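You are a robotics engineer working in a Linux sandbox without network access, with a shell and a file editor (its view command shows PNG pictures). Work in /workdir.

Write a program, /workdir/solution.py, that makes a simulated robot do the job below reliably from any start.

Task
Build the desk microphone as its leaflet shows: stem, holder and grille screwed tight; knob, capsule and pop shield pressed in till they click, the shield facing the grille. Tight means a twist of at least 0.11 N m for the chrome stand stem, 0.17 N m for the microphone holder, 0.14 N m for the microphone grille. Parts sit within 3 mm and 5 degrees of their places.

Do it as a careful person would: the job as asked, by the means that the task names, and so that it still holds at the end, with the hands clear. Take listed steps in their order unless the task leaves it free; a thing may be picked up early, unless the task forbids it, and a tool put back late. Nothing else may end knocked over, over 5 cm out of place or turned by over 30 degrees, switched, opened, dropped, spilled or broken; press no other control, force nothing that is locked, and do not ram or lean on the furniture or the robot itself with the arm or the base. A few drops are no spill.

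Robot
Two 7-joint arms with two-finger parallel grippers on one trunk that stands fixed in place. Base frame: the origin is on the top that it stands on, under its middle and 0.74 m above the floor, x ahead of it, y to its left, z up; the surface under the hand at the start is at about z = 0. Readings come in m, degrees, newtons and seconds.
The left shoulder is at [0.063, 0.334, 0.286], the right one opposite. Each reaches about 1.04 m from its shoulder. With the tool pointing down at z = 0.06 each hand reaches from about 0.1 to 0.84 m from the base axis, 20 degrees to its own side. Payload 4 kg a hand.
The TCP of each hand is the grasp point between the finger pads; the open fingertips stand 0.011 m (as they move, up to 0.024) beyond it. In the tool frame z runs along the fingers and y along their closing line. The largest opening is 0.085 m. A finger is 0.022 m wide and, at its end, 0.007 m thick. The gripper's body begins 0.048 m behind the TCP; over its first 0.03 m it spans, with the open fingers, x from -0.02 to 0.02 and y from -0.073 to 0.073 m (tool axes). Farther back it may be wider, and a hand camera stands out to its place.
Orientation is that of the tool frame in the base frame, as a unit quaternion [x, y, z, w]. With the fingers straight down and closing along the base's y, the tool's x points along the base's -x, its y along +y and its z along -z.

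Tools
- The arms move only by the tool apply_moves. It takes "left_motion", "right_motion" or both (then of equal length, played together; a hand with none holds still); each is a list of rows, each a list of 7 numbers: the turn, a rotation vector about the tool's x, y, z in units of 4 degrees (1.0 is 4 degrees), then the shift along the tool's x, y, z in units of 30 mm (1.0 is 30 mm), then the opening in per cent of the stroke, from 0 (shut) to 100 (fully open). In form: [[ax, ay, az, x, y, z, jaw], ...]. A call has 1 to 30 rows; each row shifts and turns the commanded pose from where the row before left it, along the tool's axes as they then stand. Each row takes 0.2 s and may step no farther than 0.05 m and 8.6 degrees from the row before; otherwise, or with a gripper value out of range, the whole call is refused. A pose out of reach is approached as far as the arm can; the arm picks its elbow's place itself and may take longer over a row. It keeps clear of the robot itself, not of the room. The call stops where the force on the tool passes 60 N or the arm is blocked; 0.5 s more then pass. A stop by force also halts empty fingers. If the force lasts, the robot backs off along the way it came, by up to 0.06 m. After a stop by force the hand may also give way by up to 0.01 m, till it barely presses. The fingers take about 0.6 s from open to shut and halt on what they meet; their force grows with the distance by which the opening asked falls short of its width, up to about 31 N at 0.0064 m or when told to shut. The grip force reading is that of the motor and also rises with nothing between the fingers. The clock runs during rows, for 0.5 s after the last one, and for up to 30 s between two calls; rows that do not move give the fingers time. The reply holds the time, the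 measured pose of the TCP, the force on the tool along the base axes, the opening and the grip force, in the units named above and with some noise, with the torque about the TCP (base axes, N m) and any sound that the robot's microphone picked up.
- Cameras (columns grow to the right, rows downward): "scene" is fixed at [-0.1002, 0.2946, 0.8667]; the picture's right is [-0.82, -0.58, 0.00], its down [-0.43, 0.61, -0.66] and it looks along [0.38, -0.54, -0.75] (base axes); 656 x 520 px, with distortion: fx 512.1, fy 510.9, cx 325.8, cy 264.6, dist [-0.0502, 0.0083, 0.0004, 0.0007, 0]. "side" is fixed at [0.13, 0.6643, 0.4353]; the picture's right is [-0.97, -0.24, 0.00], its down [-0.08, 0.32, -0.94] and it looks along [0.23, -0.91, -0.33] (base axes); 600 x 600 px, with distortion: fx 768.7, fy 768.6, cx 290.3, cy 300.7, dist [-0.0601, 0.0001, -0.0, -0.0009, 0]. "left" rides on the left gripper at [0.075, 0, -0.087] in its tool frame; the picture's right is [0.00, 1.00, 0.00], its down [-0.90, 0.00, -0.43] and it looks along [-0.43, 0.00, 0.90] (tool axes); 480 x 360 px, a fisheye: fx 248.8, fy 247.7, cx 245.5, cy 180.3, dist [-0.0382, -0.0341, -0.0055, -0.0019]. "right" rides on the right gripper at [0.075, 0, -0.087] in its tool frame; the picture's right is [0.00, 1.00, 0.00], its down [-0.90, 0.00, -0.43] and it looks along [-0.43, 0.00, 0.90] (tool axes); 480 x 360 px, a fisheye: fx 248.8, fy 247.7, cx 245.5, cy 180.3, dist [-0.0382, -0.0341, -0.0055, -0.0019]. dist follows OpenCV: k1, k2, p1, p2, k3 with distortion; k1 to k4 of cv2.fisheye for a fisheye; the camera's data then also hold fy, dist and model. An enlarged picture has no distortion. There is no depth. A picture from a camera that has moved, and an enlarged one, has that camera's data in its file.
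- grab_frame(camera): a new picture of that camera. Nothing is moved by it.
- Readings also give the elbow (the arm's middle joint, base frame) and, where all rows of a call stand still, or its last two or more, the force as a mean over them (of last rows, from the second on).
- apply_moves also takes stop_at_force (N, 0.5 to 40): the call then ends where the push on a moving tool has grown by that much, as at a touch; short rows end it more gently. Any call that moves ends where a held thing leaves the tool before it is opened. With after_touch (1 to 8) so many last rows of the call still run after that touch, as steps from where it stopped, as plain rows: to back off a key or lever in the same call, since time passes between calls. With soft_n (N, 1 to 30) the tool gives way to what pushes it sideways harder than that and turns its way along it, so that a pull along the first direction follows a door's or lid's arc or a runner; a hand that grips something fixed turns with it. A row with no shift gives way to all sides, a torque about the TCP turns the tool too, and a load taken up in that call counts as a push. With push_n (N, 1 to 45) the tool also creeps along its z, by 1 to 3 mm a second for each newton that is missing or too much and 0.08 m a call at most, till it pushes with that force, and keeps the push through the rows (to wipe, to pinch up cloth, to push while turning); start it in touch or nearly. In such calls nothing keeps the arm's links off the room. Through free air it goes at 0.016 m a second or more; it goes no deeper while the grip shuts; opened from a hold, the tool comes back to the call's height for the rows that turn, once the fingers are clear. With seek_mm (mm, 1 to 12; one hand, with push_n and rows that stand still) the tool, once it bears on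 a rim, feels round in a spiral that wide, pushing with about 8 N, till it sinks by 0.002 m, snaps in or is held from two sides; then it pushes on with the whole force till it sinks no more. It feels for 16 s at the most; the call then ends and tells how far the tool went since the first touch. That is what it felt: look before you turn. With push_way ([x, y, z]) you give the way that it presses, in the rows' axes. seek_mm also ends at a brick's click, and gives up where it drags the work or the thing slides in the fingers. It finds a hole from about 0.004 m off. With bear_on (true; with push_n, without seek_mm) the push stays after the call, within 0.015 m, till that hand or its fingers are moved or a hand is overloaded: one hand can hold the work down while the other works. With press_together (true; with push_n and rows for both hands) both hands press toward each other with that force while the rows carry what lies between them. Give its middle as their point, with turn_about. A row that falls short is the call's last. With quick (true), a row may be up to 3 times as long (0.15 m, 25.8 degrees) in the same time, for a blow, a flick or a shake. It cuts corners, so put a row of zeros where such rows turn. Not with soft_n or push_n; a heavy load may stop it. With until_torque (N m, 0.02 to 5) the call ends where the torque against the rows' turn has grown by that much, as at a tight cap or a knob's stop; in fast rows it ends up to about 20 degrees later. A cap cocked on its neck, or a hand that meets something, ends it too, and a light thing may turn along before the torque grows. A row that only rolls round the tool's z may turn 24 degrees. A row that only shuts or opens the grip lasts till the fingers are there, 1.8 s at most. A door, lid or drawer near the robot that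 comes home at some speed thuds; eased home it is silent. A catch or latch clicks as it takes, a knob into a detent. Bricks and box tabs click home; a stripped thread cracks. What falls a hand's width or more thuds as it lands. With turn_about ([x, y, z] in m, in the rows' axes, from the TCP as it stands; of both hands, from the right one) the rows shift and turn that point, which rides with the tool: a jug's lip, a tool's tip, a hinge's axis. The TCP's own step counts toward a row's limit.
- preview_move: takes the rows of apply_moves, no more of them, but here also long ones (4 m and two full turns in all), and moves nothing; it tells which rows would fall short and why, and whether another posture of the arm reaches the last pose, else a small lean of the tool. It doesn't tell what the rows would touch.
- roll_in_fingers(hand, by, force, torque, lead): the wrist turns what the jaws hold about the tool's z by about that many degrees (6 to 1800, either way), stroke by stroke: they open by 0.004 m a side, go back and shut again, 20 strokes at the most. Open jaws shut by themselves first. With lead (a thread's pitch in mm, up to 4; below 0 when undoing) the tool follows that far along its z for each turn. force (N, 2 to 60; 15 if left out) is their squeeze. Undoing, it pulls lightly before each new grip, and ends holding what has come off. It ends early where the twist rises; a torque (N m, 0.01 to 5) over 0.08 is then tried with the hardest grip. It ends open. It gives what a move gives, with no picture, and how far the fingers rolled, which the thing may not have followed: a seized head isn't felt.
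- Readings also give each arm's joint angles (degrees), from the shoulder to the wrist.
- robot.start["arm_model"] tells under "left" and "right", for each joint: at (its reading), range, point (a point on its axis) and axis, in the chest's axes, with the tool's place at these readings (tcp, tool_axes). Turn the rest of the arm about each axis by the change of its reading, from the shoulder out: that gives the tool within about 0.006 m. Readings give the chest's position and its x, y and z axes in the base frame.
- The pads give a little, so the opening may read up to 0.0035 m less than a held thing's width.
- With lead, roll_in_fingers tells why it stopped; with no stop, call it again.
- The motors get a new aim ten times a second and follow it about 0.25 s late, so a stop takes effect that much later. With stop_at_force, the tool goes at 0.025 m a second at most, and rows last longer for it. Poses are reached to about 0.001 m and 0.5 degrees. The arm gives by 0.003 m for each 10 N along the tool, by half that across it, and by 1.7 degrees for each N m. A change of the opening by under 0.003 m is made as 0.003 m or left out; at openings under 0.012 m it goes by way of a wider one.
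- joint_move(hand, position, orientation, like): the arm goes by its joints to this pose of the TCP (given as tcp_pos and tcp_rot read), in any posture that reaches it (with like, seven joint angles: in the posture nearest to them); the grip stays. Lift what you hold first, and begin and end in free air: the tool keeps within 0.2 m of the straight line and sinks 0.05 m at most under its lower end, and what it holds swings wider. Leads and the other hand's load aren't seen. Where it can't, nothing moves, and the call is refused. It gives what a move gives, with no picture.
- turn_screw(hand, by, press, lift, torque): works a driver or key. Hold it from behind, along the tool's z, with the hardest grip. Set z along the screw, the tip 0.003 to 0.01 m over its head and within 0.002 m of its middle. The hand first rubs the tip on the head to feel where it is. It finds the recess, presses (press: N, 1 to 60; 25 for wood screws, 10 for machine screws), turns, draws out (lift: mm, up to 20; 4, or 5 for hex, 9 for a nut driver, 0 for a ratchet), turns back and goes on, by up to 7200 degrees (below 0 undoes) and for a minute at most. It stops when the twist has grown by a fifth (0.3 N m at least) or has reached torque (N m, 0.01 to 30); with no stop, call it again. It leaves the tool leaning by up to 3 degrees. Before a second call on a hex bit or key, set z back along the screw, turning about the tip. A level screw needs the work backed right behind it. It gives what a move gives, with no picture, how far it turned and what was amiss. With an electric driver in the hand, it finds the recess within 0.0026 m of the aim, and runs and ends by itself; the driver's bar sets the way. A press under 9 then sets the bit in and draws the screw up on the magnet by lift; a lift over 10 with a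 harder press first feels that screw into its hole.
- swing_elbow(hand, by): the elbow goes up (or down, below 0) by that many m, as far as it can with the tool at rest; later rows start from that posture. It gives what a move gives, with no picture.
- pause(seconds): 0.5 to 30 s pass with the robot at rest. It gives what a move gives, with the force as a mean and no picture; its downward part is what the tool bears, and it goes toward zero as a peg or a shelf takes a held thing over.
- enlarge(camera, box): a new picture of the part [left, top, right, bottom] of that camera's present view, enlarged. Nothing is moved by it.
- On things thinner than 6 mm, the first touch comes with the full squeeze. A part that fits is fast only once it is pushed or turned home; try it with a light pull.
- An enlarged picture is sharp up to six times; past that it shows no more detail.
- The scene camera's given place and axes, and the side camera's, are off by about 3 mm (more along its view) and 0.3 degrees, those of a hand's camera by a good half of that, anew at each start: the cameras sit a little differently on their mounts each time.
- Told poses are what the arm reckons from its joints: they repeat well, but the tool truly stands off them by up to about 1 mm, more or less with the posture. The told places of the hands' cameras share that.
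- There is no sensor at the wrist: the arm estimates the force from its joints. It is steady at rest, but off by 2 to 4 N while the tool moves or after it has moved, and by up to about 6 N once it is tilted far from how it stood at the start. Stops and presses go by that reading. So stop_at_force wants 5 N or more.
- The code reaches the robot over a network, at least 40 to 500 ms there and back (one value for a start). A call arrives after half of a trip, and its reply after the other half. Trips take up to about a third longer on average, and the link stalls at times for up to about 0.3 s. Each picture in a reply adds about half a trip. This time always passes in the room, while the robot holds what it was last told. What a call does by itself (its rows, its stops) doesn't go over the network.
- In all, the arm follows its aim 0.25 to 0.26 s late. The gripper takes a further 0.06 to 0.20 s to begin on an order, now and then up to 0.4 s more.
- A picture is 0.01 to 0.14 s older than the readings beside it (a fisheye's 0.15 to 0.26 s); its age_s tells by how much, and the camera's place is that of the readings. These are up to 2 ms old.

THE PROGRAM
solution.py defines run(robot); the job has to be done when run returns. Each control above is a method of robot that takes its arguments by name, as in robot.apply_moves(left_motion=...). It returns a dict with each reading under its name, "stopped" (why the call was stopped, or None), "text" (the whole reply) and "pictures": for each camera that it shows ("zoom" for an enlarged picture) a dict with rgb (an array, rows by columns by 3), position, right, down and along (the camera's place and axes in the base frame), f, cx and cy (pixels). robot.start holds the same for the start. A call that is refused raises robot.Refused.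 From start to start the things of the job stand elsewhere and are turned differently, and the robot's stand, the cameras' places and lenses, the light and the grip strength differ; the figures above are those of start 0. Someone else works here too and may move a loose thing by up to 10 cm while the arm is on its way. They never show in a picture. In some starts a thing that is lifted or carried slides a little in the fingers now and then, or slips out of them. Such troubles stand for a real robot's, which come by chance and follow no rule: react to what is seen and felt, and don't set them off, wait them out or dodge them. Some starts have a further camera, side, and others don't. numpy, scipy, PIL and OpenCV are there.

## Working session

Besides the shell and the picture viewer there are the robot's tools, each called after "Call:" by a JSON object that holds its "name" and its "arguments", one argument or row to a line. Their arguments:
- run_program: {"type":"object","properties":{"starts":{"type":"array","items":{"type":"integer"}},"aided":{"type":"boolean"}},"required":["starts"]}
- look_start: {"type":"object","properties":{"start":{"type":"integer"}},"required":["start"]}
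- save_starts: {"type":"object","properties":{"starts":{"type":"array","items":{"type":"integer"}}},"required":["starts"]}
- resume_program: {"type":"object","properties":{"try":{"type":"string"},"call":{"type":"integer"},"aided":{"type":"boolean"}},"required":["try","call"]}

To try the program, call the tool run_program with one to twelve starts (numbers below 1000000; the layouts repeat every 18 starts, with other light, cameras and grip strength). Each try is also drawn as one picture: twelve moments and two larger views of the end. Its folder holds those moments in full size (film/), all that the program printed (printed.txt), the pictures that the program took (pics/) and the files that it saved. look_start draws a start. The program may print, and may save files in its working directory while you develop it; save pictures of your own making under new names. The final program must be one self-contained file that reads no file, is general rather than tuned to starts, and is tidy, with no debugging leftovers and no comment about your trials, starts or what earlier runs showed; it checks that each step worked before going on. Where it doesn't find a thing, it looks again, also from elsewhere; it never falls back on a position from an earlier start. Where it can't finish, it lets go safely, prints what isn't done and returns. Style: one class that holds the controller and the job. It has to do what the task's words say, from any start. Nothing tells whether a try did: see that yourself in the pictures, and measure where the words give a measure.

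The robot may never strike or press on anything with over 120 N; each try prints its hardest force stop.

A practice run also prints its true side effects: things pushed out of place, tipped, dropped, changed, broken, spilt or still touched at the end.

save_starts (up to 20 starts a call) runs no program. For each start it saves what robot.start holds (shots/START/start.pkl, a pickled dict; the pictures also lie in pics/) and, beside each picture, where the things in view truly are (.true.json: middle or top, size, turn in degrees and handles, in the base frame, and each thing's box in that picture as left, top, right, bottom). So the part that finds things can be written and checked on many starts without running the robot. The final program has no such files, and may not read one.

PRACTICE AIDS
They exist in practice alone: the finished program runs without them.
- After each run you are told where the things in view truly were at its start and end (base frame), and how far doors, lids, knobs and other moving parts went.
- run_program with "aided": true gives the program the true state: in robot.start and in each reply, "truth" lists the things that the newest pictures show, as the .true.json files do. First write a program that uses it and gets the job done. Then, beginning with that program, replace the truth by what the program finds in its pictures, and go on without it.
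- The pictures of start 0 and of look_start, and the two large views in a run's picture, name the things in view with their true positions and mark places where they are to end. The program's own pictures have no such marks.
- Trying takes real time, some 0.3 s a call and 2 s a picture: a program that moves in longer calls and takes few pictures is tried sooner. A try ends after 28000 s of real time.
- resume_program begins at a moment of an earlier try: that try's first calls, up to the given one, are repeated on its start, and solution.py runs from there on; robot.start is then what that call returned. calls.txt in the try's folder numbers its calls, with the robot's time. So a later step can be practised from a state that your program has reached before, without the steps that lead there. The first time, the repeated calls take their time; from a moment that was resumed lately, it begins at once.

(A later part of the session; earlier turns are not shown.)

```bash
cd /workdir; for s in 8 11 6 17; do echo == $s; grep -v -E "^  |ck |Traceback|stop_at_force|knob|picked" runs/016_start$s/log.txt | cut -c1-170 | tail -n +6; done
```

```text
== 8
[104 184s] done [-0.93 -0.56 -0.25]
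[121 203s] examine stem True seen 0.51 [277.32 268.45  21.53] tilt 90.2
[138 236s] load stem seen 0.36 foot [-31.74   0.14  19.05] axis [57.29 -0.02] moved 0.75 mm 0.6 deg w 18.8
[143 250s] load stem seen 0.33 foot [-31.64   0.09  18.9 ] axis [57.29  0.06] moved 0.19 mm 0.2 deg w 18.8
[164 272s] examine stem True seen 0.48 [369.2  201.15  21.98] tilt 90.6
[185 305s] load stem seen 0.58 foot [-16.45   0.06  40.67] axis [40.23  0.04] moved 0.69 mm 0.3 deg w 18.8
[199 329s] load stem seen 0.63 foot [-16.34   0.08  40.48] axis [40.25 -0.03] moved 0.22 mm 0.1 deg w 18.8
[229 376s] examine stem True seen 0.55 [369.64 239.98  44.41] tilt 0.0
[241 392s] load stem seen 0.48 foot [-0.32  0.1  54.25] axis [-0.08  0.1 ] moved 0.58 mm 0.2 deg w 18.4
[245 398s] load stem seen 0.50 foot [-0.24  0.12 54.19] axis [-0.12  0.09] moved 0.10 mm 0.0 deg w 18.4
[246 398s] seat stem [-1.62 -0.21  0.  ] seen 0.76
[250 405s] entered [ 0.06 -0.61  4.51] [0.4, -1.1, 1.2]
[251 453s] roll_in_fingers {'hand': 'right', 'by': 720, 'lead': 2.0, 'force': 15, 'torque': 0.1595} STOP:  []
[251 453s] rolled 720.0 5 [334.7   0.9  87.5]
[252 491s] roll_in_fingers {'hand': 'right', 'by': 720, 'lead': 2.0, 'force': 15, 'torque': 0.1595} STOP: the twist at the wrist rose to the torque asked for []
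[252 491s] rolled 322.0 4 [334.4   1.   85.1]
[252 491s] done [-0.04 -0.31 -1.09]
[265 506s] examine holder True seen 0.79 [182.97  -4.48  23.28] tilt 0.0
[277 524s] load holder seen 0.70 foot [ 1.11  0.33 42.53] axis [-1.33 -0.3 ] moved 1.42 mm 1.3 deg w 49.6
[280 527s] load holder seen 0.73 foot [ 1.12  0.42 42.56] axis [-1.31 -0.45] moved 0.10 mm 0.1 deg w 49.6
[281 527s] seat holder [-0.16 -0.13  0.  ] seen 0.56
[285 533s] entered [ 0.56 -0.29  4.32] [-1.2, 0.8, 2.7]
[286 596s] roll_in_fingers {'hand': 'right', 'by': 720, 'lead': 2.0, 'force': 15, 'torque': 0.2465} STOP:  []
[286 596s] rolled 720.0 6 [334.8   0.6 131.1]
[287 637s] roll_in_fingers {'hand': 'right', 'by': 720, 'lead': 2.0, 'force': 15, 'torque': 0.2465} STOP: the twist at the wrist rose to the torque asked for []
[287 637s] rolled 353.0 5 [334.7   0.5 130.6]
[287 637s] done [ 0.86 -0.49  1.02]
[300 653s] examine body True seen 0.48 [212.28 257.39  58.98] tilt 0.0
[317 673s] load body seen 0.77 foot [-0.85  0.52 81.69] axis [ 0.1  -0.32] moved 1.42 mm 0.4 deg w 41.6
[321 679s] load body seen 0.77 foot [-0.81  0.62 81.9 ] axis [-0.03 -0.38] moved 0.24 mm 0.1 deg w 41.6
[322 679s] seat body [0.14 0.   0.  ] seen 0.71
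[326 688s] entered [0.39 0.31 0.1 ] [-0.8, -1.8, -0.6]
[326 688s] done [0.39 0.31 0.1 ]
[340 703s] examine ring True seen 0.76 [200.15 155.49  17.4 ] tilt 24.1
RuntimeError: the pads did not close on the ring

== 11
[121 200s] examine stem True seen 0.46 [337.39 123.72  21.52] tilt 90.1
[136 229s] load stem seen 0.56 foot [-16.82   0.2   40.88] axis [40.54 -0.02] moved 0.52 mm 0.0 deg w 18.7
[137 231s] apply_moves {} STOP:  ['heard: thud']
[138 231s] joint_move {'hand': 'right'} STOP: stopped (right hand): the held thing left the tool []
RuntimeError: the stem slipped out of the fingers

== 6
[90 179s] pressed 18 [ 295.9 -102.    60.2] [-2.4, 4.2, 16.9]
[95 184s] done [-0.16  0.14 -0.2 ]
[111 209s] examine stem False seen 0.15 [642.25 575.27  32.02] tilt 2.6
[111 209s] look_round stem
[156 292s] examine stem False seen 0.20 [ 373.42 -272.12   10.9 ] tilt 95.5
[156 292s] look_round stem
[190 347s] examine stem True seen 0.50 [210.06 144.11  21.  ] tilt 89.8
[202 367s] load stem seen 0.36 foot [-23.65   0.22  35.06] axis [49.63 -0.04] moved 0.67 mm 0.0 deg w 18.5
[209 381s] load stem seen 0.54 foot [-23.96   0.18  35.31] axis [49.7  -0.02] moved 0.40 mm 0.1 deg w 18.5
[230 411s] examine stem True seen 0.51 [369.96 139.12  43.82] tilt 0.0
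[247 434s] load stem seen 0.45 foot [-0.94  0.15 54.12] axis [ 0.12 -0.03] moved 0.75 mm 0.0 deg w 18.5
[251 442s] load stem seen 0.51 foot [-0.75  0.11 53.59] axis [ 0.42 -0.  ] moved 0.56 mm 0.3 deg w 18.5
[252 442s] seat stem [-0.34  0.24  0.  ] seen 0.62
[262 456s] entered [-0.13  0.09  5.11] [-0.4, -0.8, 1.0]
[263 504s] roll_in_fingers {'hand': 'left', 'by': 720, 'lead': 2.0, 'force': 15, 'torque': 0.1595} STOP:  []
[263 504s] rolled 720.0 5 [335.4 -49.5  87. ]
[264 542s] roll_in_fingers {'hand': 'left', 'by': 720, 'lead': 2.0, 'force': 15, 'torque': 0.1595} STOP: the twist at the wrist rose to the torque asked for []
[264 542s] rolled 341.0 4 [335.4 -49.2  85.9]
[264 542s] done [-0.53  0.99  0.31]
[281 572s] examine holder True seen 0.83 [250.09 241.88  34.85] tilt 0.0
[298 596s] load holder seen 0.79 foot [-0.39  0.09 43.55] axis [0.02 0.03] moved 0.92 mm 0.1 deg w 50.8
[302 602s] load holder seen 0.76 foot [-0.42  0.14 43.56] axis [ 0.04 -0.  ] moved 0.06 mm 0.0 deg w 50.8
[303 602s] seat holder [-0.5  -0.13  0.  ] seen 0.56
[307 610s] entered [-0.14 -0.2   4.54] [-0.8, 0.1, 1.5]
[308 662s] roll_in_fingers {'hand': 'right', 'by': 720, 'lead': 2.0, 'force': 15, 'torque': 0.2465} STOP:  []
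[308 662s] rolled 720.0 5 [334.5 -50.3 133.3]
[309 714s] roll_in_fingers {'hand': 'right', 'by': 720, 'lead': 2.0, 'force': 15, 'torque': 0.2465} STOP: the twist at the wrist rose to the torque asked for []
[309 714s] rolled 351.0 5 [335.3 -50.1 132.9]
[309 714s] done [-0.14  0.1   2.34]
[324 733s] examine body True seen 0.72 [126.7   -0.89  20.86] tilt 89.6
[340 763s] load body seen 0.59 foot [46.02 -0.07 -1.16] axis [-55.34   0.16] moved 0.26 mm 0.2 deg w 41.3
[346 772s] load body seen 0.63 foot [46.02 -0.04 -1.15] axis [-55.32   0.18] moved 0.03 mm 0.1 deg w 41.3
[367 799s] examine body True seen 0.73 [370.23 139.31  32.48] tilt 89.3
[379 820s] load body seen 0.22 foot [-34.43  -0.04  45.21] axis [40.74 -0.02] moved 0.57 mm 0.1 deg w 41.5
[387 833s] load body seen 0.26 foot [-34.38  -0.03  45.18] axis [40.73 -0.03] moved 0.06 mm 0.0 deg w 41.5
[410 865s] examine body True seen 0.46 [370.37 140.75  58.08] tilt 0.0
[422 884s] load body seen 0.78 foot [-0.13 -0.15 81.93] axis [0.34 0.21] moved 0.32 mm 0.3 deg w 41.5
[426 891s] load body seen 0.77 foot [-0.03 -0.23 82.03] axis [0.24 0.27] moved 0.17 mm 0.1 deg w 41.5
[427 891s] seat body [0.08 0.26 0.  ] seen 0.72
[437 905s] entered [ 0.12  0.2  26.27] [-2.6, 1.0, -1.4]
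[437 905s] done [ 0.12  0.2  26.27]
[454 937s] examine ring True seen 0.78 [ 129.67 -132.12    6.24] tilt 0.0
[466 958s] load ring seen 0.78 foot [-0.46  0.14 21.99] axis [-0.08  0.19] moved 0.42 mm 0.2 deg w 54.5
[471 966s] load ring seen 0.78 foot [-0.61  0.14 22.19] axis [0.06 0.22] moved 0.25 mm 0.1 deg w 54.5
[472 966s] seat ring [1.15 0.3  0.  ] seen 0.56
[482 981s] entered [ 0.47 -0.33 53.81] [-0.9, -1.2, -1.1]
[483 986s] apply_moves {'push_n': 10, 'seek_mm': 3} STOP: stopped in row 6 (left hand): it sank and bears again, or is held from two sides []
[483 986s] sought [-0.33  0.17  0.11] [-0.1, 1.5, 1.2]
[484 987s] done [-0.33  0.17  0.21]
[501 1008s] examine capsule True seen 0.62 [ 314.91 -211.3    25.72] tilt 0.0
[520 1034s] load capsule seen 0.63 foot [ 1.41  0.17 34.6 ] axis [ 0.64 -0.  ] moved 0.63 mm 0.8 deg w 24.0
[524 1044s] load capsule seen 0.56 foot [ 1.15  0.2  35.26] axis [0.38 0.01] moved 0.70 mm 0.3 deg w 24.0
[525 1044s] seat capsule [0.84 0.06 0.  ] seen 0.42
[535 1058s] entered [0.6  0.   2.35] [-1.4, -0.7, 0.4]
[536 1060s] pressed 12 [335.1 -50.2 225.3] [-3.1, 1.4, 12.1]
[537 1062s] pressed 18 [335.3 -50.3 225. ] [-3.8, 2.4, 18.8]
[538 1064s] apply_moves {'push_n': 24} STOP:  ['heard: snap']
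[538 1064s] pressed 24 [335.2 -50.6 223.7] [-4.1, 3.2, 24.0]
[545 1072s] done [ 0.7  -0.8   0.75]
[563 1103s] examine grille True seen 0.61 [ 309.1  -325.64   33.13] tilt 89.5
[580 1132s] load grille seen 0.76 foot [-17.8    0.31  30.44] axis [40.3   0.02] moved 0.56 mm 0.3 deg w 41.5
[591 1153s] load grille seen 0.63 foot [-17.93   0.3   30.76] axis [40.39  0.02] moved 0.35 mm 0.1 deg w 41.5
[609 1183s] examine grille True seen 0.57 [ 309.31 -440.82   25.83] tilt 0.0
[626 1208s] load grille seen 0.69 foot [ 0.49 -0.02 37.17] axis [ 0.74 -0.09] moved 0.68 mm 0.7 deg w 40.8
[633 1221s] load grille seen 0.63 foot [ 0.93  0.04 35.84] axis [ 1.1  -0.02] moved 1.40 mm 0.4 deg w 40.8
[634 1221s] seat grille [0.39 0.13 0.  ] seen 0.30
[638 1230s] entered [0.54 0.09 4.89] [-0.7, 0.0, 0.9]
[639 1284s] roll_in_fingers {'hand': 'right', 'by': 720, 'lead': 2.0, 'force': 15, 'torque': 0.203} STOP:  []
[639 1284s] rolled 720.0 5 [333.4 -50.4 230.8]
[640 1348s] roll_in_fingers {'hand': 'right', 'by': 720, 'lead': 2.0, 'force': 15, 'torque': 0.203} STOP:  []
[640 1348s] rolled 720.0 5 [332.8 -49.5 232.1]
[641 1411s] roll_in_fingers {'hand': 'right', 'by': 720, 'lead': 2.0, 'force': 15, 'torque': 0.203} STOP:  []
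[641 1411s] rolled 720.0 5 [334.1 -50.  233. ]
RuntimeError: the grille does not come tight

== 17
[104 200s] pressed 18 [293.5  -0.6  58.5] [-1.9, 2.8, 18.9]
[107 203s] done [-0.26 -1.08 -0.23]
[120 220s] examine stem True seen 0.42 [460.23 136.38   9.2 ] tilt 90.3
[137 255s] load stem seen 0.29 foot [16.93 -0.12 41.19] axis [-40.42  -0.15] moved 0.98 mm 0.2 deg w 18.8
[146 270s] load stem seen 0.40 foot [18.55  0.07 48.14] axis [-39.91  -0.21] moved 7.14 mm 0.7 deg w 18.3
[167 304s] examine stem True seen 0.45 [ 251.02 -298.07   31.3 ] tilt 0.0
[179 322s] load stem seen 0.32 foot [ 0.95  0.25 53.55] axis [0.13 0.08] moved 1.44 mm 0.1 deg w 18.8
[186 334s] load stem seen 0.53 foot [ 1.31  0.17 53.09] axis [0.18 0.15] moved 0.60 mm 0.1 deg w 18.8
[187 334s] seat stem [-0.54  0.6   0.  ] seen 0.59
[197 348s] entered [-0.33 -1.47  4.62] [0.7, -3.3, 0.6]
[198 396s] roll_in_fingers {'hand': 'left', 'by': 720, 'lead': 2.0, 'force': 15, 'torque': 0.1595} STOP:  []
[198 396s] rolled 720.0 5 [334.7  51.   86.6]
[199 434s] roll_in_fingers {'hand': 'left', 'by': 720, 'lead': 2.0, 'force': 15, 'torque': 0.1595} STOP: the twist at the wrist rose to the torque asked for []
[199 434s] rolled 350.0 4 [334.9  51.   85.7]
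[199 434s] done [ 1.17 -1.37  0.62]
[212 451s] examine holder True seen 0.79 [363.35 326.27  34.91] tilt 0.0
[229 475s] load holder seen 0.75 foot [-1.09  0.26 42.52] axis [0.13 0.14] moved 0.80 mm 0.2 deg w 50.4
[235 483s] load holder seen 0.77 foot [-1.12  0.25 42.54] axis [0.13 0.19] moved 0.04 mm 0.0 deg w 50.4
[236 483s] seat holder [0.21 0.3  0.  ] seen 0.54
[246 497s] entered [-0.55 -0.63  7.25] [2.0, -2.1, -1.0]
[247 522s] roll_in_fingers {'hand': 'left', 'by': 720, 'lead': 2.0, 'force': 15, 'torque': 0.2465} STOP: the grip shut on nothing []
[247 522s] rolled 270.0 2 [337.9  57.  136.2]
RuntimeError: the holder does not come tight
```

```bash
cd /workdir; ls; wc -l src/*.py dev/*.py; cat src/a_geometry.py src/b_arm.py src/c_parts.py
```

```text
dev
dump.py
pics
runs
shots
solution.py
src
start0
   137 src/a_geometry.py
   136 src/b_arm.py
   156 src/c_parts.py
   235 src/d_vision.py
   215 src/dd_search.py
   117 src/de_grips.py
   272 src/e_control.py
   158 src/f_find.py
   152 src/g_handle.py
   102 src/h_fit.py
    44 dev/ba.py
     4 dev/build.py
    12 dev/cal.py
    36 dev/collect.py
    64 dev/harness.py
    70 dev/lib0.py
     9 dev/mont.py
    16 dev/ov.py
    33 dev/show.py
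    18 dev/x1.py
    15 dev/x2.py
     7 dev/x3.py
    22 dev/x4.py
  2030 total
"""Builds the desk microphone in the order of its leaflet.

Lengths are in metres and angles in degrees unless a name says otherwise. A pose is a 4 x 4 matrix in
the robot's base frame. A part's own frame has its origin in the middle of its foot and z along its axis.
"""
from itertools import cycle, product
from operator import itemgetter
from types import SimpleNamespace

import cv2
import numpy as np
from numpy.lib.stride_tricks import sliding_window_view
from scipy.spatial import cKDTree
from scipy.spatial.transform import Rotation

HANDS = ("left", "right")
UP = np.array([0.0, 0.0, 1.0])
CIRCLE = np.array([(np.cos(a), np.sin(a), 0.0) for a in np.arange(16) * np.pi / 8])
score = itemgetter(0)


# ---------------------------------------------------------------- geometry

def unit(vector):
    vector = np.asarray(vector, float)
    return vector / np.maximum(np.linalg.norm(vector, axis=-1, keepdims=True), 1e-12)


def pose(position=(0, 0, 0), rotation=np.eye(3)):
    matrix = np.eye(4)
    matrix[:3, :3], matrix[:3, 3] = rotation, position
    return matrix


def twist_pose(twist):
    """The pose for three shifts and a rotation vector in radians."""
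    return pose(twist[:3], Rotation.from_rotvec(twist[3:]).as_matrix())


def inverse(matrix):
    return np.linalg.inv(matrix)


def transform(matrix, points):
    return np.asarray(points, float) @ matrix[:3, :3].T + matrix[:3, 3]


def shifted(matrix, shift):
    return pose(matrix[:3, 3] + shift, matrix[:3, :3])


def turn(axis, degrees):
    return Rotation.from_rotvec(unit(axis) * np.radians(degrees)).as_matrix()


def heading(degrees):
    return np.array([np.cos(np.radians(degrees)), np.sin(np.radians(degrees)), 0.0])


def azimuth(vector):
    return float(np.degrees(np.arctan2(vector[1], vector[0])))


def angle_between(first, second):
    return float(np.degrees(np.arccos(np.clip(unit(first) @ unit(second), -1, 1))))


def frame(z_axis, x_hint=(1.0, 0.013, 0.007)):
    """The rotation with this z axis whose x axis lies nearest to the hint."""
    z_axis = unit(z_axis)
    y_axis = unit(np.cross(z_axis, x_hint))
    return np.column_stack([np.cross(y_axis, z_axis), y_axis, z_axis])


def pointing_down(camera_azimuth):
    return frame(-UP, heading(camera_azimuth))


def blend(start, end, share):
    swing = Rotation.from_matrix(start[:3, :3].T @ end[:3, :3]).as_rotvec()
    return pose(start[:3, 3] + share * (end[:3, 3] - start[:3, 3]),
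                start[:3, :3] @ Rotation.from_rotvec(share * swing).as_matrix())


def gap(start, end):
    """The distance and the angle between two poses."""
    swing = Rotation.from_matrix(start[:3, :3].T @ end[:3, :3]).magnitude()
    return float(np.linalg.norm(end[:3, 3] - start[:3, 3])), float(np.degrees(swing))


def cylinder(start, end, radius):
    """A solid cylinder: its signed distance function and points that enclose it."""
    start, end = np.asarray(start, float), np.asarray(end, float)
    middle, axis, half = (start + end) / 2, unit(end - start), np.linalg.norm(end - start) / 2

    def distance(points):
        offset = points - middle
        along = offset @ axis
        radial = np.sqrt(np.maximum(np.einsum("...i,...i", offset, offset) - along ** 2, 0)) - radius
        axial = np.abs(along) - half
        return np.minimum(np.maximum(radial, axial), 0) + np.hypot(np.maximum(radial, 0), np.maximum(axial, 0))
    rim = 1.02 * radius * CIRCLE @ frame(axis).T
    return SimpleNamespace(distance=distance, corners=np.vstack([start + rim, end + rim]))


def box(place, low, high):
    """A solid box between two corners in the frame of a pose."""
    middle, half = np.add(low, high) / 2, np.subtract(high, low) / 2

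    def distance(points):
        excess = np.abs((points - place[:3, 3]) @ place[:3, :3] - middle) - half
        x, y, z = np.moveaxis(excess, -1, 0)
        outside = np.maximum(excess, 0)
        return np.minimum(np.maximum(np.maximum(x, y), z), 0) + np.sqrt(np.einsum("...i,...i", outside, outside))
    return SimpleNamespace(distance=distance, corners=transform(place, list(product(*zip(low, high)))))


def heap(points, height):
    """A solid that rises to this height over the points."""
    tree = cKDTree(points[:, :2])

    def distance(queries):
        aside = tree.query(queries[..., :2])[0]
        return np.maximum(queries[..., 2] - height, aside - 0.015)
    return SimpleNamespace(distance=distance, corners=points)


def clearance(centres, radii, solids):
    """The least room between sets of spheres and the solids, one value for each set and 0.06 at most."""
    room = np.full(centres.shape[:-2], 0.06)
    middles = centres.mean(-2)
    extents = (np.linalg.norm(centres - middles[..., None, :], axis=-1) + radii).max(-1)
    for solid in solids:
        near = solid.distance(middles) - extents < room
        if near.any():
            room[near] = np.minimum(room[near], (solid.distance(centres[near]) - radii).min(-1))
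    return room

# ---------------------------------------------------------------- arm and hand

CAMERA_MOUNT = pose([0.075, 0, -0.087], np.array([[0, 1, 0], [-0.9026, 0, -0.4305], [-0.4305, 0, 0.9026]]).T)
FULL_OPENING = 0.085
PAD_HALF_WIDTH, PAD_LENGTH = 0.011, 0.0375
ELBOW_SWINGS = (0, 35, -35, 70, -70)


def fingertip(opening):
    """How far the fingertips stand beyond the TCP at this opening."""
    return float(np.interp(opening, [0, 0.01, 0.022, 0.045, 0.06, 0.075, 0.085],
                           [0.0239, 0.0242, 0.0239, 0.0218, 0.0189, 0.0146, 0.0109]))


def finger_spheres(opening):
    """Rows of x, y, z and radius that cover both fingers in the tool frame."""
    half, tip = opening / 2, fingertip(opening)
    rows = [(x, half + 0.0035, tip - 0.0035 - 0.0075 * k, 0.0035) for x in (-0.0075, 0, 0.0075) for k in range(5)]
    rows += [(x, half + y, tip, 0.0) for x in (-PAD_HALF_WIDTH, PAD_HALF_WIDTH) for y in (0, 0.007)]
    rows += [(x, half + 0.0085, tip - 0.01 - 0.009 * k, 0.005) for x in (-0.003, 0.003) for k in range(4)]
    knuckle = np.array([0.055 + 0.12 * opening, -0.061 - 0.27 * opening])
    for share in np.linspace(0, 1, 4):
        outer = knuckle + share * (np.array([half + 0.023, tip - 0.046]) - knuckle)
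        inner = (1 - share) * np.array([0.0127, -0.078]) + share * np.array([half + 0.007, tip - 0.044])
        rows += [(x, *outer, 0.009) for x in (-0.007, 0.007)] + [(x, *inner, 0.006) for x in (-0.014, 0, 0.014)]
    rows = np.array(rows)
    return np.vstack([rows, rows * [1, -1, 1, 1]])


def palm_spheres():
    """Rows of x, y, z and radius that cover the gripper's body, the cameras and the wrist."""
    rows = [(0, 0, -0.068, 0.02), (0.082, 0, -0.102, 0.022), (0.055, 0, -0.115, 0.012), (0, 0, -0.31, 0.058)]
    rows += [(0, y, -0.085, 0.022) for y in (-0.022, 0.022)]
    rows += [(0.06, y, -0.148, 0.022) for y in (-0.03, 0, 0.03)]
    rows += [(-0.042, y, z, 0.018) for y in (-0.008, 0.008) for z in (-0.089, -0.107)]
    rows += [(0.022 * np.cos(a), 0.022 * np.sin(a), -0.11, 0.018) for a in np.radians(np.arange(0, 360, 45))]
    rows += [(0, 0, z, 0.044) for z in np.arange(-0.135, -0.3, -0.03)]
    return np.array(rows)


PALM = palm_spheres()


def hand_spheres(*openings):
    return np.vstack([PALM] + [finger_spheres(opening) for opening in openings])


def carried_by(tools, spheres):
    """The spheres' centres at each of the tool poses."""
    return spheres[:, :3] @ np.swapaxes(tools[..., :3, :3], -1, -2) + tools[..., None, :3, 3]


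def arm_chain(model, chest):
    """The joints of one arm in the base frame."""
    limits = np.array(model["range"], float)
    return SimpleNamespace(
        at=np.array(model["at"], float), low=limits[:, 0], high=limits[:, 1],
        point=transform(chest, model["point"]), axis=unit(model["axis"]) @ chest[:3, :3].T,
        tool=chest @ pose(model["tcp"], Rotation.from_matrix(np.array(model["tool_axes"]).T).as_matrix()))


def forward(arm, joints):
    """The tool poses, joint points and joint axes for rows of joint angles."""
    count = len(joints)
    rotation, shift = np.tile(np.eye(3), (count, 1, 1)), np.zeros((count, 3))
    points, axes = np.empty((count, 7, 3)), np.empty((count, 7, 3))
    for j in range(7):
        points[:, j], axes[:, j] = rotation @ arm.point[j] + shift, rotation @ arm.axis[j]
        angle = np.radians(joints[:, j] - arm.at[j])[:, None, None]
        skew = np.cross(np.eye(3), arm.axis[j])
        rotation = rotation @ (np.eye(3) + np.sin(angle) * skew + (1 - np.cos(angle)) * (skew @ skew))
        shift = points[:, j] - rotation @ arm.point[j]
    tools = np.tile(np.eye(4), (count, 1, 1))
    tools[:, :3, :3], tools[:, :3, 3] = rotation @ arm.tool[:3, :3], rotation @ arm.tool[:3, 3] + shift
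    return tools, points, axes


def wrapped(degrees):
    return (np.asarray(degrees) + 180) % 360 - 180


def solve_joints(arm, targets, seeds, rounds=12):
    """Joint angles that reach the targets with the seeds' elbow swing, and whether they do."""
    joints = np.array(seeds, float)
    for _ in range(rounds):
        tools, points, axes = forward(arm, joints)
        swing = Rotation.from_matrix(targets[:, :3, :3] @ np.swapaxes(tools[:, :3, :3], 1, 2)).as_rotvec()
        error = np.hstack([targets[:, :3, 3] - tools[:, :3, 3], 0.3 * swing])
        jacobian = np.concatenate([np.cross(axes, tools[:, None, :3, 3] - points), 0.3 * axes], 2)
        jacobian[:, 2] = 0
        normal = np.swapaxes(jacobian, 1, 2) @ jacobian + 1e-4 * np.eye(6)
        step = np.degrees(jacobian @ np.linalg.solve(normal, error[..., None]))[..., 0]
        joints += step / np.maximum(np.abs(step).max(1, keepdims=True) / 30, 1)
    return joints, np.linalg.norm(error, axis=1) < 0.001


def postures(arm, targets):
    """For each target the postures with the elbow up: joint angles and whether they reach it."""
    seeds = np.array([[0, 20, swing, 90, 0, 70, 0] for swing in ELBOW_SWINGS], float)
    _, points, _ = forward(arm, seeds)
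    wrists = targets[:, :3, 3] - 0.31 * targets[:, :3, 2] - arm.point[0]
    resting = points[:, 5] - arm.point[0]
    facing = np.arctan2(wrists[:, 1], wrists[:, 0])[:, None] - np.arctan2(resting[:, 1], resting[:, 0])
    seeds = np.tile(seeds, (len(targets), 1, 1))
    seeds[..., 0] = wrapped(np.degrees(facing)) * np.sign(arm.axis[0, 2])
    repeated = np.repeat(targets, len(ELBOW_SWINGS), 0)
    plain, reached = solve_joints(arm, repeated, seeds.reshape(-1, 7), 22)
    flipped, reached_flipped = solve_joints(arm, repeated, plain * [1, 1, 1, 1, 1, -1, 1] + [0, 0, 0, 0, 180, 0, 180], 6)
    shape = (len(targets), len(ELBOW_SWINGS))
    return (wrapped(np.concatenate([plain.reshape(*shape, 7), flipped.reshape(*shape, 7)], 1)),
            np.concatenate([reached.reshape(shape), reached_flipped.reshape(shape)], 1))


def strain(arm, joints):
    """How awkward postures are: near a joint's limit, a straight wrist or a low elbow; infinite if out of range."""
    spare = np.minimum(joints - arm.low, arm.high - joints)
    comfortable = np.array([40, 25, 40, 10, 40, 15, 45])
    cost = 2 * (np.clip(1 - spare / comfortable, 0, 1) ** 2).sum(-1) + (joints[..., 2] / 70) ** 2
    cost += 2 * np.clip(1 - np.abs(joints[..., 5]) / 25, 0, 1) ** 2 + 2 * np.clip(1 - joints[..., 3] / 30, 0, 1) ** 2
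    return np.where((spare > [5, 5, 5, 2, 8, 4, 8]).all(-1), cost, np.inf)


def between(corners):
    """Rows of joint angles in small steps from each posture to the next."""
    return np.vstack([np.linspace(a, b, int(np.abs(b - a).max() / 3) + 2) for a, b in zip(corners, corners[1:])])


def limb_spheres(points):
    """Centres and radii of spheres along the upper arm and the forearm."""
    shares = np.linspace(0, 1, 7)[:, None]
    upper = points[..., 1:2, :] + shares[3:] * (points[..., 3:4, :] - points[..., 1:2, :])
    lower = points[..., 3:4, :] + shares[1:] * (points[..., 5:6, :] - points[..., 3:4, :])
    centres = np.concatenate([upper, lower], -2)
    return centres, np.full(centres.shape[-2], 0.058)



# ---------------------------------------------------------------- the things

def lathe(*profile, painted=(), mirrors=()):
    """A solid of revolution from (radius, height) corners in mm, listed from its foot round the outside.

    Painted rims are edges of colour alone. Mirrors are polished stretches, as radius, foot and top.
    """
    profile = np.array(profile, float) / 1000
    radius, height = profile.max(0)
    solid = np.zeros((int(height / 1e-4) + 3, int(radius / 1e-4) + 8), np.uint8)
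    mirrored = np.where(profile[:, :1] == 0, profile - [5e-4, 0], profile)
    cv2.fillPoly(solid, [np.round((mirrored / 1e-4 + [5, 1]) * 16).astype(np.int32)], 1, shift=4)
    solid = cv2.erode(solid, np.ones((3, 3), np.uint8), borderValue=0)[1:, 5:]
    solid[:, :2] = solid[:, 2:3]
    before, after = unit(profile - np.roll(profile, 1, 0)), unit(np.roll(profile, -1, 0) - profile)
    rims = np.column_stack([profile, before, after])[profile[:, 0] > 0]
    rims = np.vstack([rims] + [[r / 1000, z / 1000, 1, 0, 0, 1] for r, z in painted])
    return SimpleNamespace(profile=profile, radius=radius, height=height, solid=solid.astype(bool), rims=rims,
                           mirrors=np.reshape(mirrors, (-1, 3)) / 1000)


def rounded(radius, height, fillet):
    """The corners of a rounded upper edge."""
    return [(radius - fillet * (1 - np.cos(a)), height - fillet * (1 - np.sin(a)))
            for a in np.radians(np.linspace(0, 90, 6))]


def loop(*corners):
    return [(corners[k - 1], corners[k]) for k in range(len(corners))]


def rectangle(half_x, half_y, z):
    return loop((-half_x, -half_y, z), (half_x, -half_y, z), (half_x, half_y, z), (-half_x, half_y, z))


def bulk(shape, count=60):
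    """Points spread evenly through a solid of revolution."""
    rows, columns = np.nonzero(shape.solid)
    volume = np.cumsum(columns + 0.5)
    chosen = np.searchsorted(volume, (np.arange(count) + 0.5) / count * volume[-1])
    angles = np.radians(137.5) * np.arange(count)
    return 1e-4 * np.column_stack([columns[chosen] * np.cos(angles), columns[chosen] * np.sin(angles), rows[chosen]])


def model(colour, lathes=(), lines=(), middle=None, inside=None):
    """How a thing looks: its colour, and edges from solids of revolution, each at a pose, and straight lines."""
    lathes = [(shape, pose()) if hasattr(shape, "profile") else shape for shape in lathes]
    middle = np.array([0, 0, lathes[0][0].height / 2] if middle is None else middle, float)
    inside = transform(lathes[0][1], bulk(lathes[0][0])) if inside is None else np.array(inside, float)
    corners = [transform(offset, [(r, 0, z) for r, z in shape.profile]) for shape, offset in lathes] + list(lines)
    return SimpleNamespace(colour=colour, lathes=lathes, lines=list(lines), middle=middle, inside=inside,
                           size=float(np.linalg.norm(np.vstack(corners) - middle, axis=1).max()))


SHAPES = {
    "ring": lathe((21.55, 1), (22.5, 0), (27.9, 0), (27.9, 10.8), (27, 11.7), (21.55, 11.7)),
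    "body": lathe((0, 0), (19.8, 0), (20.9, 1.1), (20.9, 85), (16.75, 85), (16.75, 92), (15.8, 93), (5.7, 93),
                  (4.3, 91.2), (4.3, 83), (0, 83), painted=[(20.9, 78), (20.9, 81)]),
    "knob": lathe((0, 11), (3.2, 11), (3.2, 1.4), (4.5, 0), (11, 0), (11, 16), (10, 17), (0, 17)),
    "capsule": lathe((0, 0), (2.8, 0), (3.9, 1.3), (3.9, 8), (11.1, 8), (11.1, 12), (12.2, 12), (12.2, 26.3),
                     (11.5, 27), (0, 27), painted=[(9.9, 27.3)]),
    "holder": lathe((0, 11), (4.9, 11), (4.9, 1.4), (6.2, 0), (13.9, 0), (13.9, 6), (25.4, 13), (25.4, 46),
                    (23.1, 46), (21.25, 44), (21.25, 16), (0, 16)),
    "grille": lathe((0, 48), (17.3, 38), (17.3, 1), (18.3, 0), (21.1, 0), (21.1, 10.1), (20.3, 10.1), (20.3, 37),
                    (19.6, 41), (17.6, 44.8), (14, 48.2), (8, 51), (0, 52)),
    "stem": lathe((0, 13), (4.9, 13), (4.9, 1.4), (6.2, 0), (10.5, 0), (10.5, 16), (9, 18.2), (9, 55), (4.75, 55),
                  (4.75, 62.7), (3.9, 64), (0, 64), mirrors=[(10.5, 0, 16), (9, 18.2, 55)]),
}
COLOURS = dict(ring="orange", body="teal", knob="orange", capsule="gold", holder="black", grille="metal", stem="metal")
MODELS = {name: model(COLOURS[name], [shape]) for name, shape in SHAPES.items()}

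BOARD_TOP, BASE_TOP, DISC_AT = 0.012, 0.02, 0.198
STUD_AT, SHAFT_AT, SOCKET_AT = np.array([[0, 0, BASE_TOP], [-0.04, -0.052, BASE_TOP], [-0.062, 0, BASE_TOP]])
BASE_ON_BOARD, STAND_AT = np.array([[0.015, 0, BOARD_TOP], [0.055, -0.235, BOARD_TOP]])

# For each part, in the order of the leaflet: where its foot ends up on the base, how far over that seat it first
# meets the rim of what takes it, and which thing shows best where that is.
SEATS = {name: SimpleNamespace(at=at + rise / 1000 * UP, entry=entry / 1000, on=on) for name, at, rise, entry, on in [
    ("knob", SHAFT_AT, 2.5, 8.5, "base"), ("stem", STUD_AT, 0, 12, "base"), ("holder", STUD_AT, 55, 9, "base"),
    ("body", STUD_AT, 71, 30, "holder"), ("ring", STUD_AT, 101, 55, "body"), ("capsule", STUD_AT, 156, 8, "body"),
    ("grille", STUD_AT, 156, 8, "body"), ("shield", SOCKET_AT, -13, 13, "base")]}
TIGHT = dict(stem=0.11, holder=0.17, grille=0.14)
CLICKING = ("knob", "capsule", "shield")
PITCH_MM = 2.0
LEAFLET_SLOPE = pose(rotation=turn((0, 1, 0), 30))
MODELS["base"] = model("black", [
    lathe((0, 0), (79.9, 0), *rounded(79.9, 20, 4), (0, 20)),
    (lathe((0, 0), (4.75, 0), (4.75, 8), (4.5, 10.5), (4, 12), (0, 12)), pose(STUD_AT)),
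    (lathe((0, 2), (3, 2), (3, 10.2), (2.2, 11), (0, 11)), pose(SHAFT_AT)),
    (lathe((0, 0), (4.3, 0), (4.3, 0.01), (0, 0.01)), pose(SOCKET_AT - 0.0015 * UP))], middle=STUD_AT)
MODELS["shield"] = model("black", [
    (lathe((0, 2.9), (30.9, 2.9), (30.9, 0), (35.9, 0), (35.9, 6), (30.9, 6), (30.9, 3.1), (0, 3.1)),
     pose((-0.003, 0, DISC_AT), frame((1, 0, 0), UP))),
    lathe((0, 13.5), (6, 13.5), (7.4, 15), *rounded(7.4, 50, 2), (3.4, 50), (3.4, 162), (0, 162))], middle=(0, 0, 0.117))
MODELS["board"] = model("grey", lines=rectangle(0.11, 0.295, BOARD_TOP) + rectangle(0.115, 0.3, BOARD_TOP),
                        middle=(0, 0, 0), inside=[(x, y, BOARD_TOP) for x in (-0.1, 0.1) for y in np.linspace(-0.28, 0.28, 9)])
MODELS["leaflet"] = model("unwooden", lines=[transform(LEAFLET_SLOPE, line) for line in loop(
    (0, -0.21, 0), (0, 0.21, 0), (0, 0.21, 0.3), (0, -0.21, 0.3))], middle=(0, 0, 0), inside=transform(
    LEAFLET_SLOPE, [(0, y, z) for y in np.linspace(-0.205, 0.205, 9) for z in (0.005, 0.05, 0.1, 0.15)]))


def middle_of(name, place):
    return transform(place, MODELS[name].middle)


def depth_below(name, rotation):
    """How far a part's lowest point lies under its middle when it is turned like this."""
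    radii, heights = SHAPES[name].profile.T
    return float((radii * np.hypot(*rotation[:2, 2]) - (heights - MODELS[name].middle[2]) * rotation[2, 2]).max())


def resting(name, rotation, spot):
    """The pose of a part that is turned like this and has its lowest point at the spot's height."""
    return pose(spot + depth_below(name, rotation) * UP - rotation @ MODELS[name].middle, rotation)


def slices(name):
    """Foot, top and radius of each of the cylinders that make up a part."""
    starts, ends = SHAPES[name].profile, np.roll(SHAPES[name].profile, -1, 0)
    return [(a[1], b[1], max(a[0], b[0])) for a, b in zip(starts, ends) if b[1] > a[1] and a[0] + b[0] > 0]


def part_spheres(name, place):
    """Rows of x, y, z and radius that cover the outside of a part."""
    if name == "shield":
        rows = [(0, 0, z, 0.0075 if 0.014 < z < 0.05 else 0.004) for z in np.arange(0.004, 0.165, 0.006)]
        rows += [(0, 0.031 * c, DISC_AT + 0.031 * s, 0.006) for c, s, _ in CIRCLE]
    else:
        shape = SHAPES[name]
        rows = [(*((max(r for low, high, r in slices(name) if low <= z <= high) - 0.002) * way + z * UP), 0.002)
                for z in np.linspace(0.002, shape.height - 0.002, int(shape.height / 0.012) + 2) for way in CIRCLE]
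    rows = np.array(rows)
    return np.column_stack([transform(place, rows[:, :3]), rows[:, 3]])


def solids(name, place):
    """Solids that cover a thing."""
    def upright(foot, top, radius, x=0.0, y=0.0):
        return cylinder(*transform(place, [(x, y, foot), (x, y, top)]), radius)

    if name == "board":
        return [box(place, (-0.115, -0.3, 0), (0.115, 0.3, BOARD_TOP)), upright(0, 0.022, 0.005, -0.06, 0.145),
                box(place, (-0.08, -0.145, 0), (-0.06, -0.125, 0.022)), box(place, STAND_AT - 0.012, STAND_AT + 0.0135)]
    if name == "base":
        return [upright(0, BASE_TOP, 0.08), upright(0, 0.032, 0.005), upright(0, 0.032, 0.005, *SHAFT_AT[:2])]
    if name == "leaflet":
        return [box(place @ LEAFLET_SLOPE, (0, -0.21, 0), (0.1, 0.21, 0.306)),
                box(place, (0.06, -0.21, 0), (0.2, 0.21, 0.1))]
    if name == "wall":
        return [box(place, (0, -2, 0), (1, 2, 2))]
    if name == "shield":
        return [upright(0, 0.05, 0.0075), upright(0, 0.17, 0.004),
                cylinder(*transform(place, [(-0.003, 0, DISC_AT), (0.003, 0, DISC_AT)]), 0.036)]
    return [upright(0, SHAPES[name].height, SHAPES[name].radius)]
```

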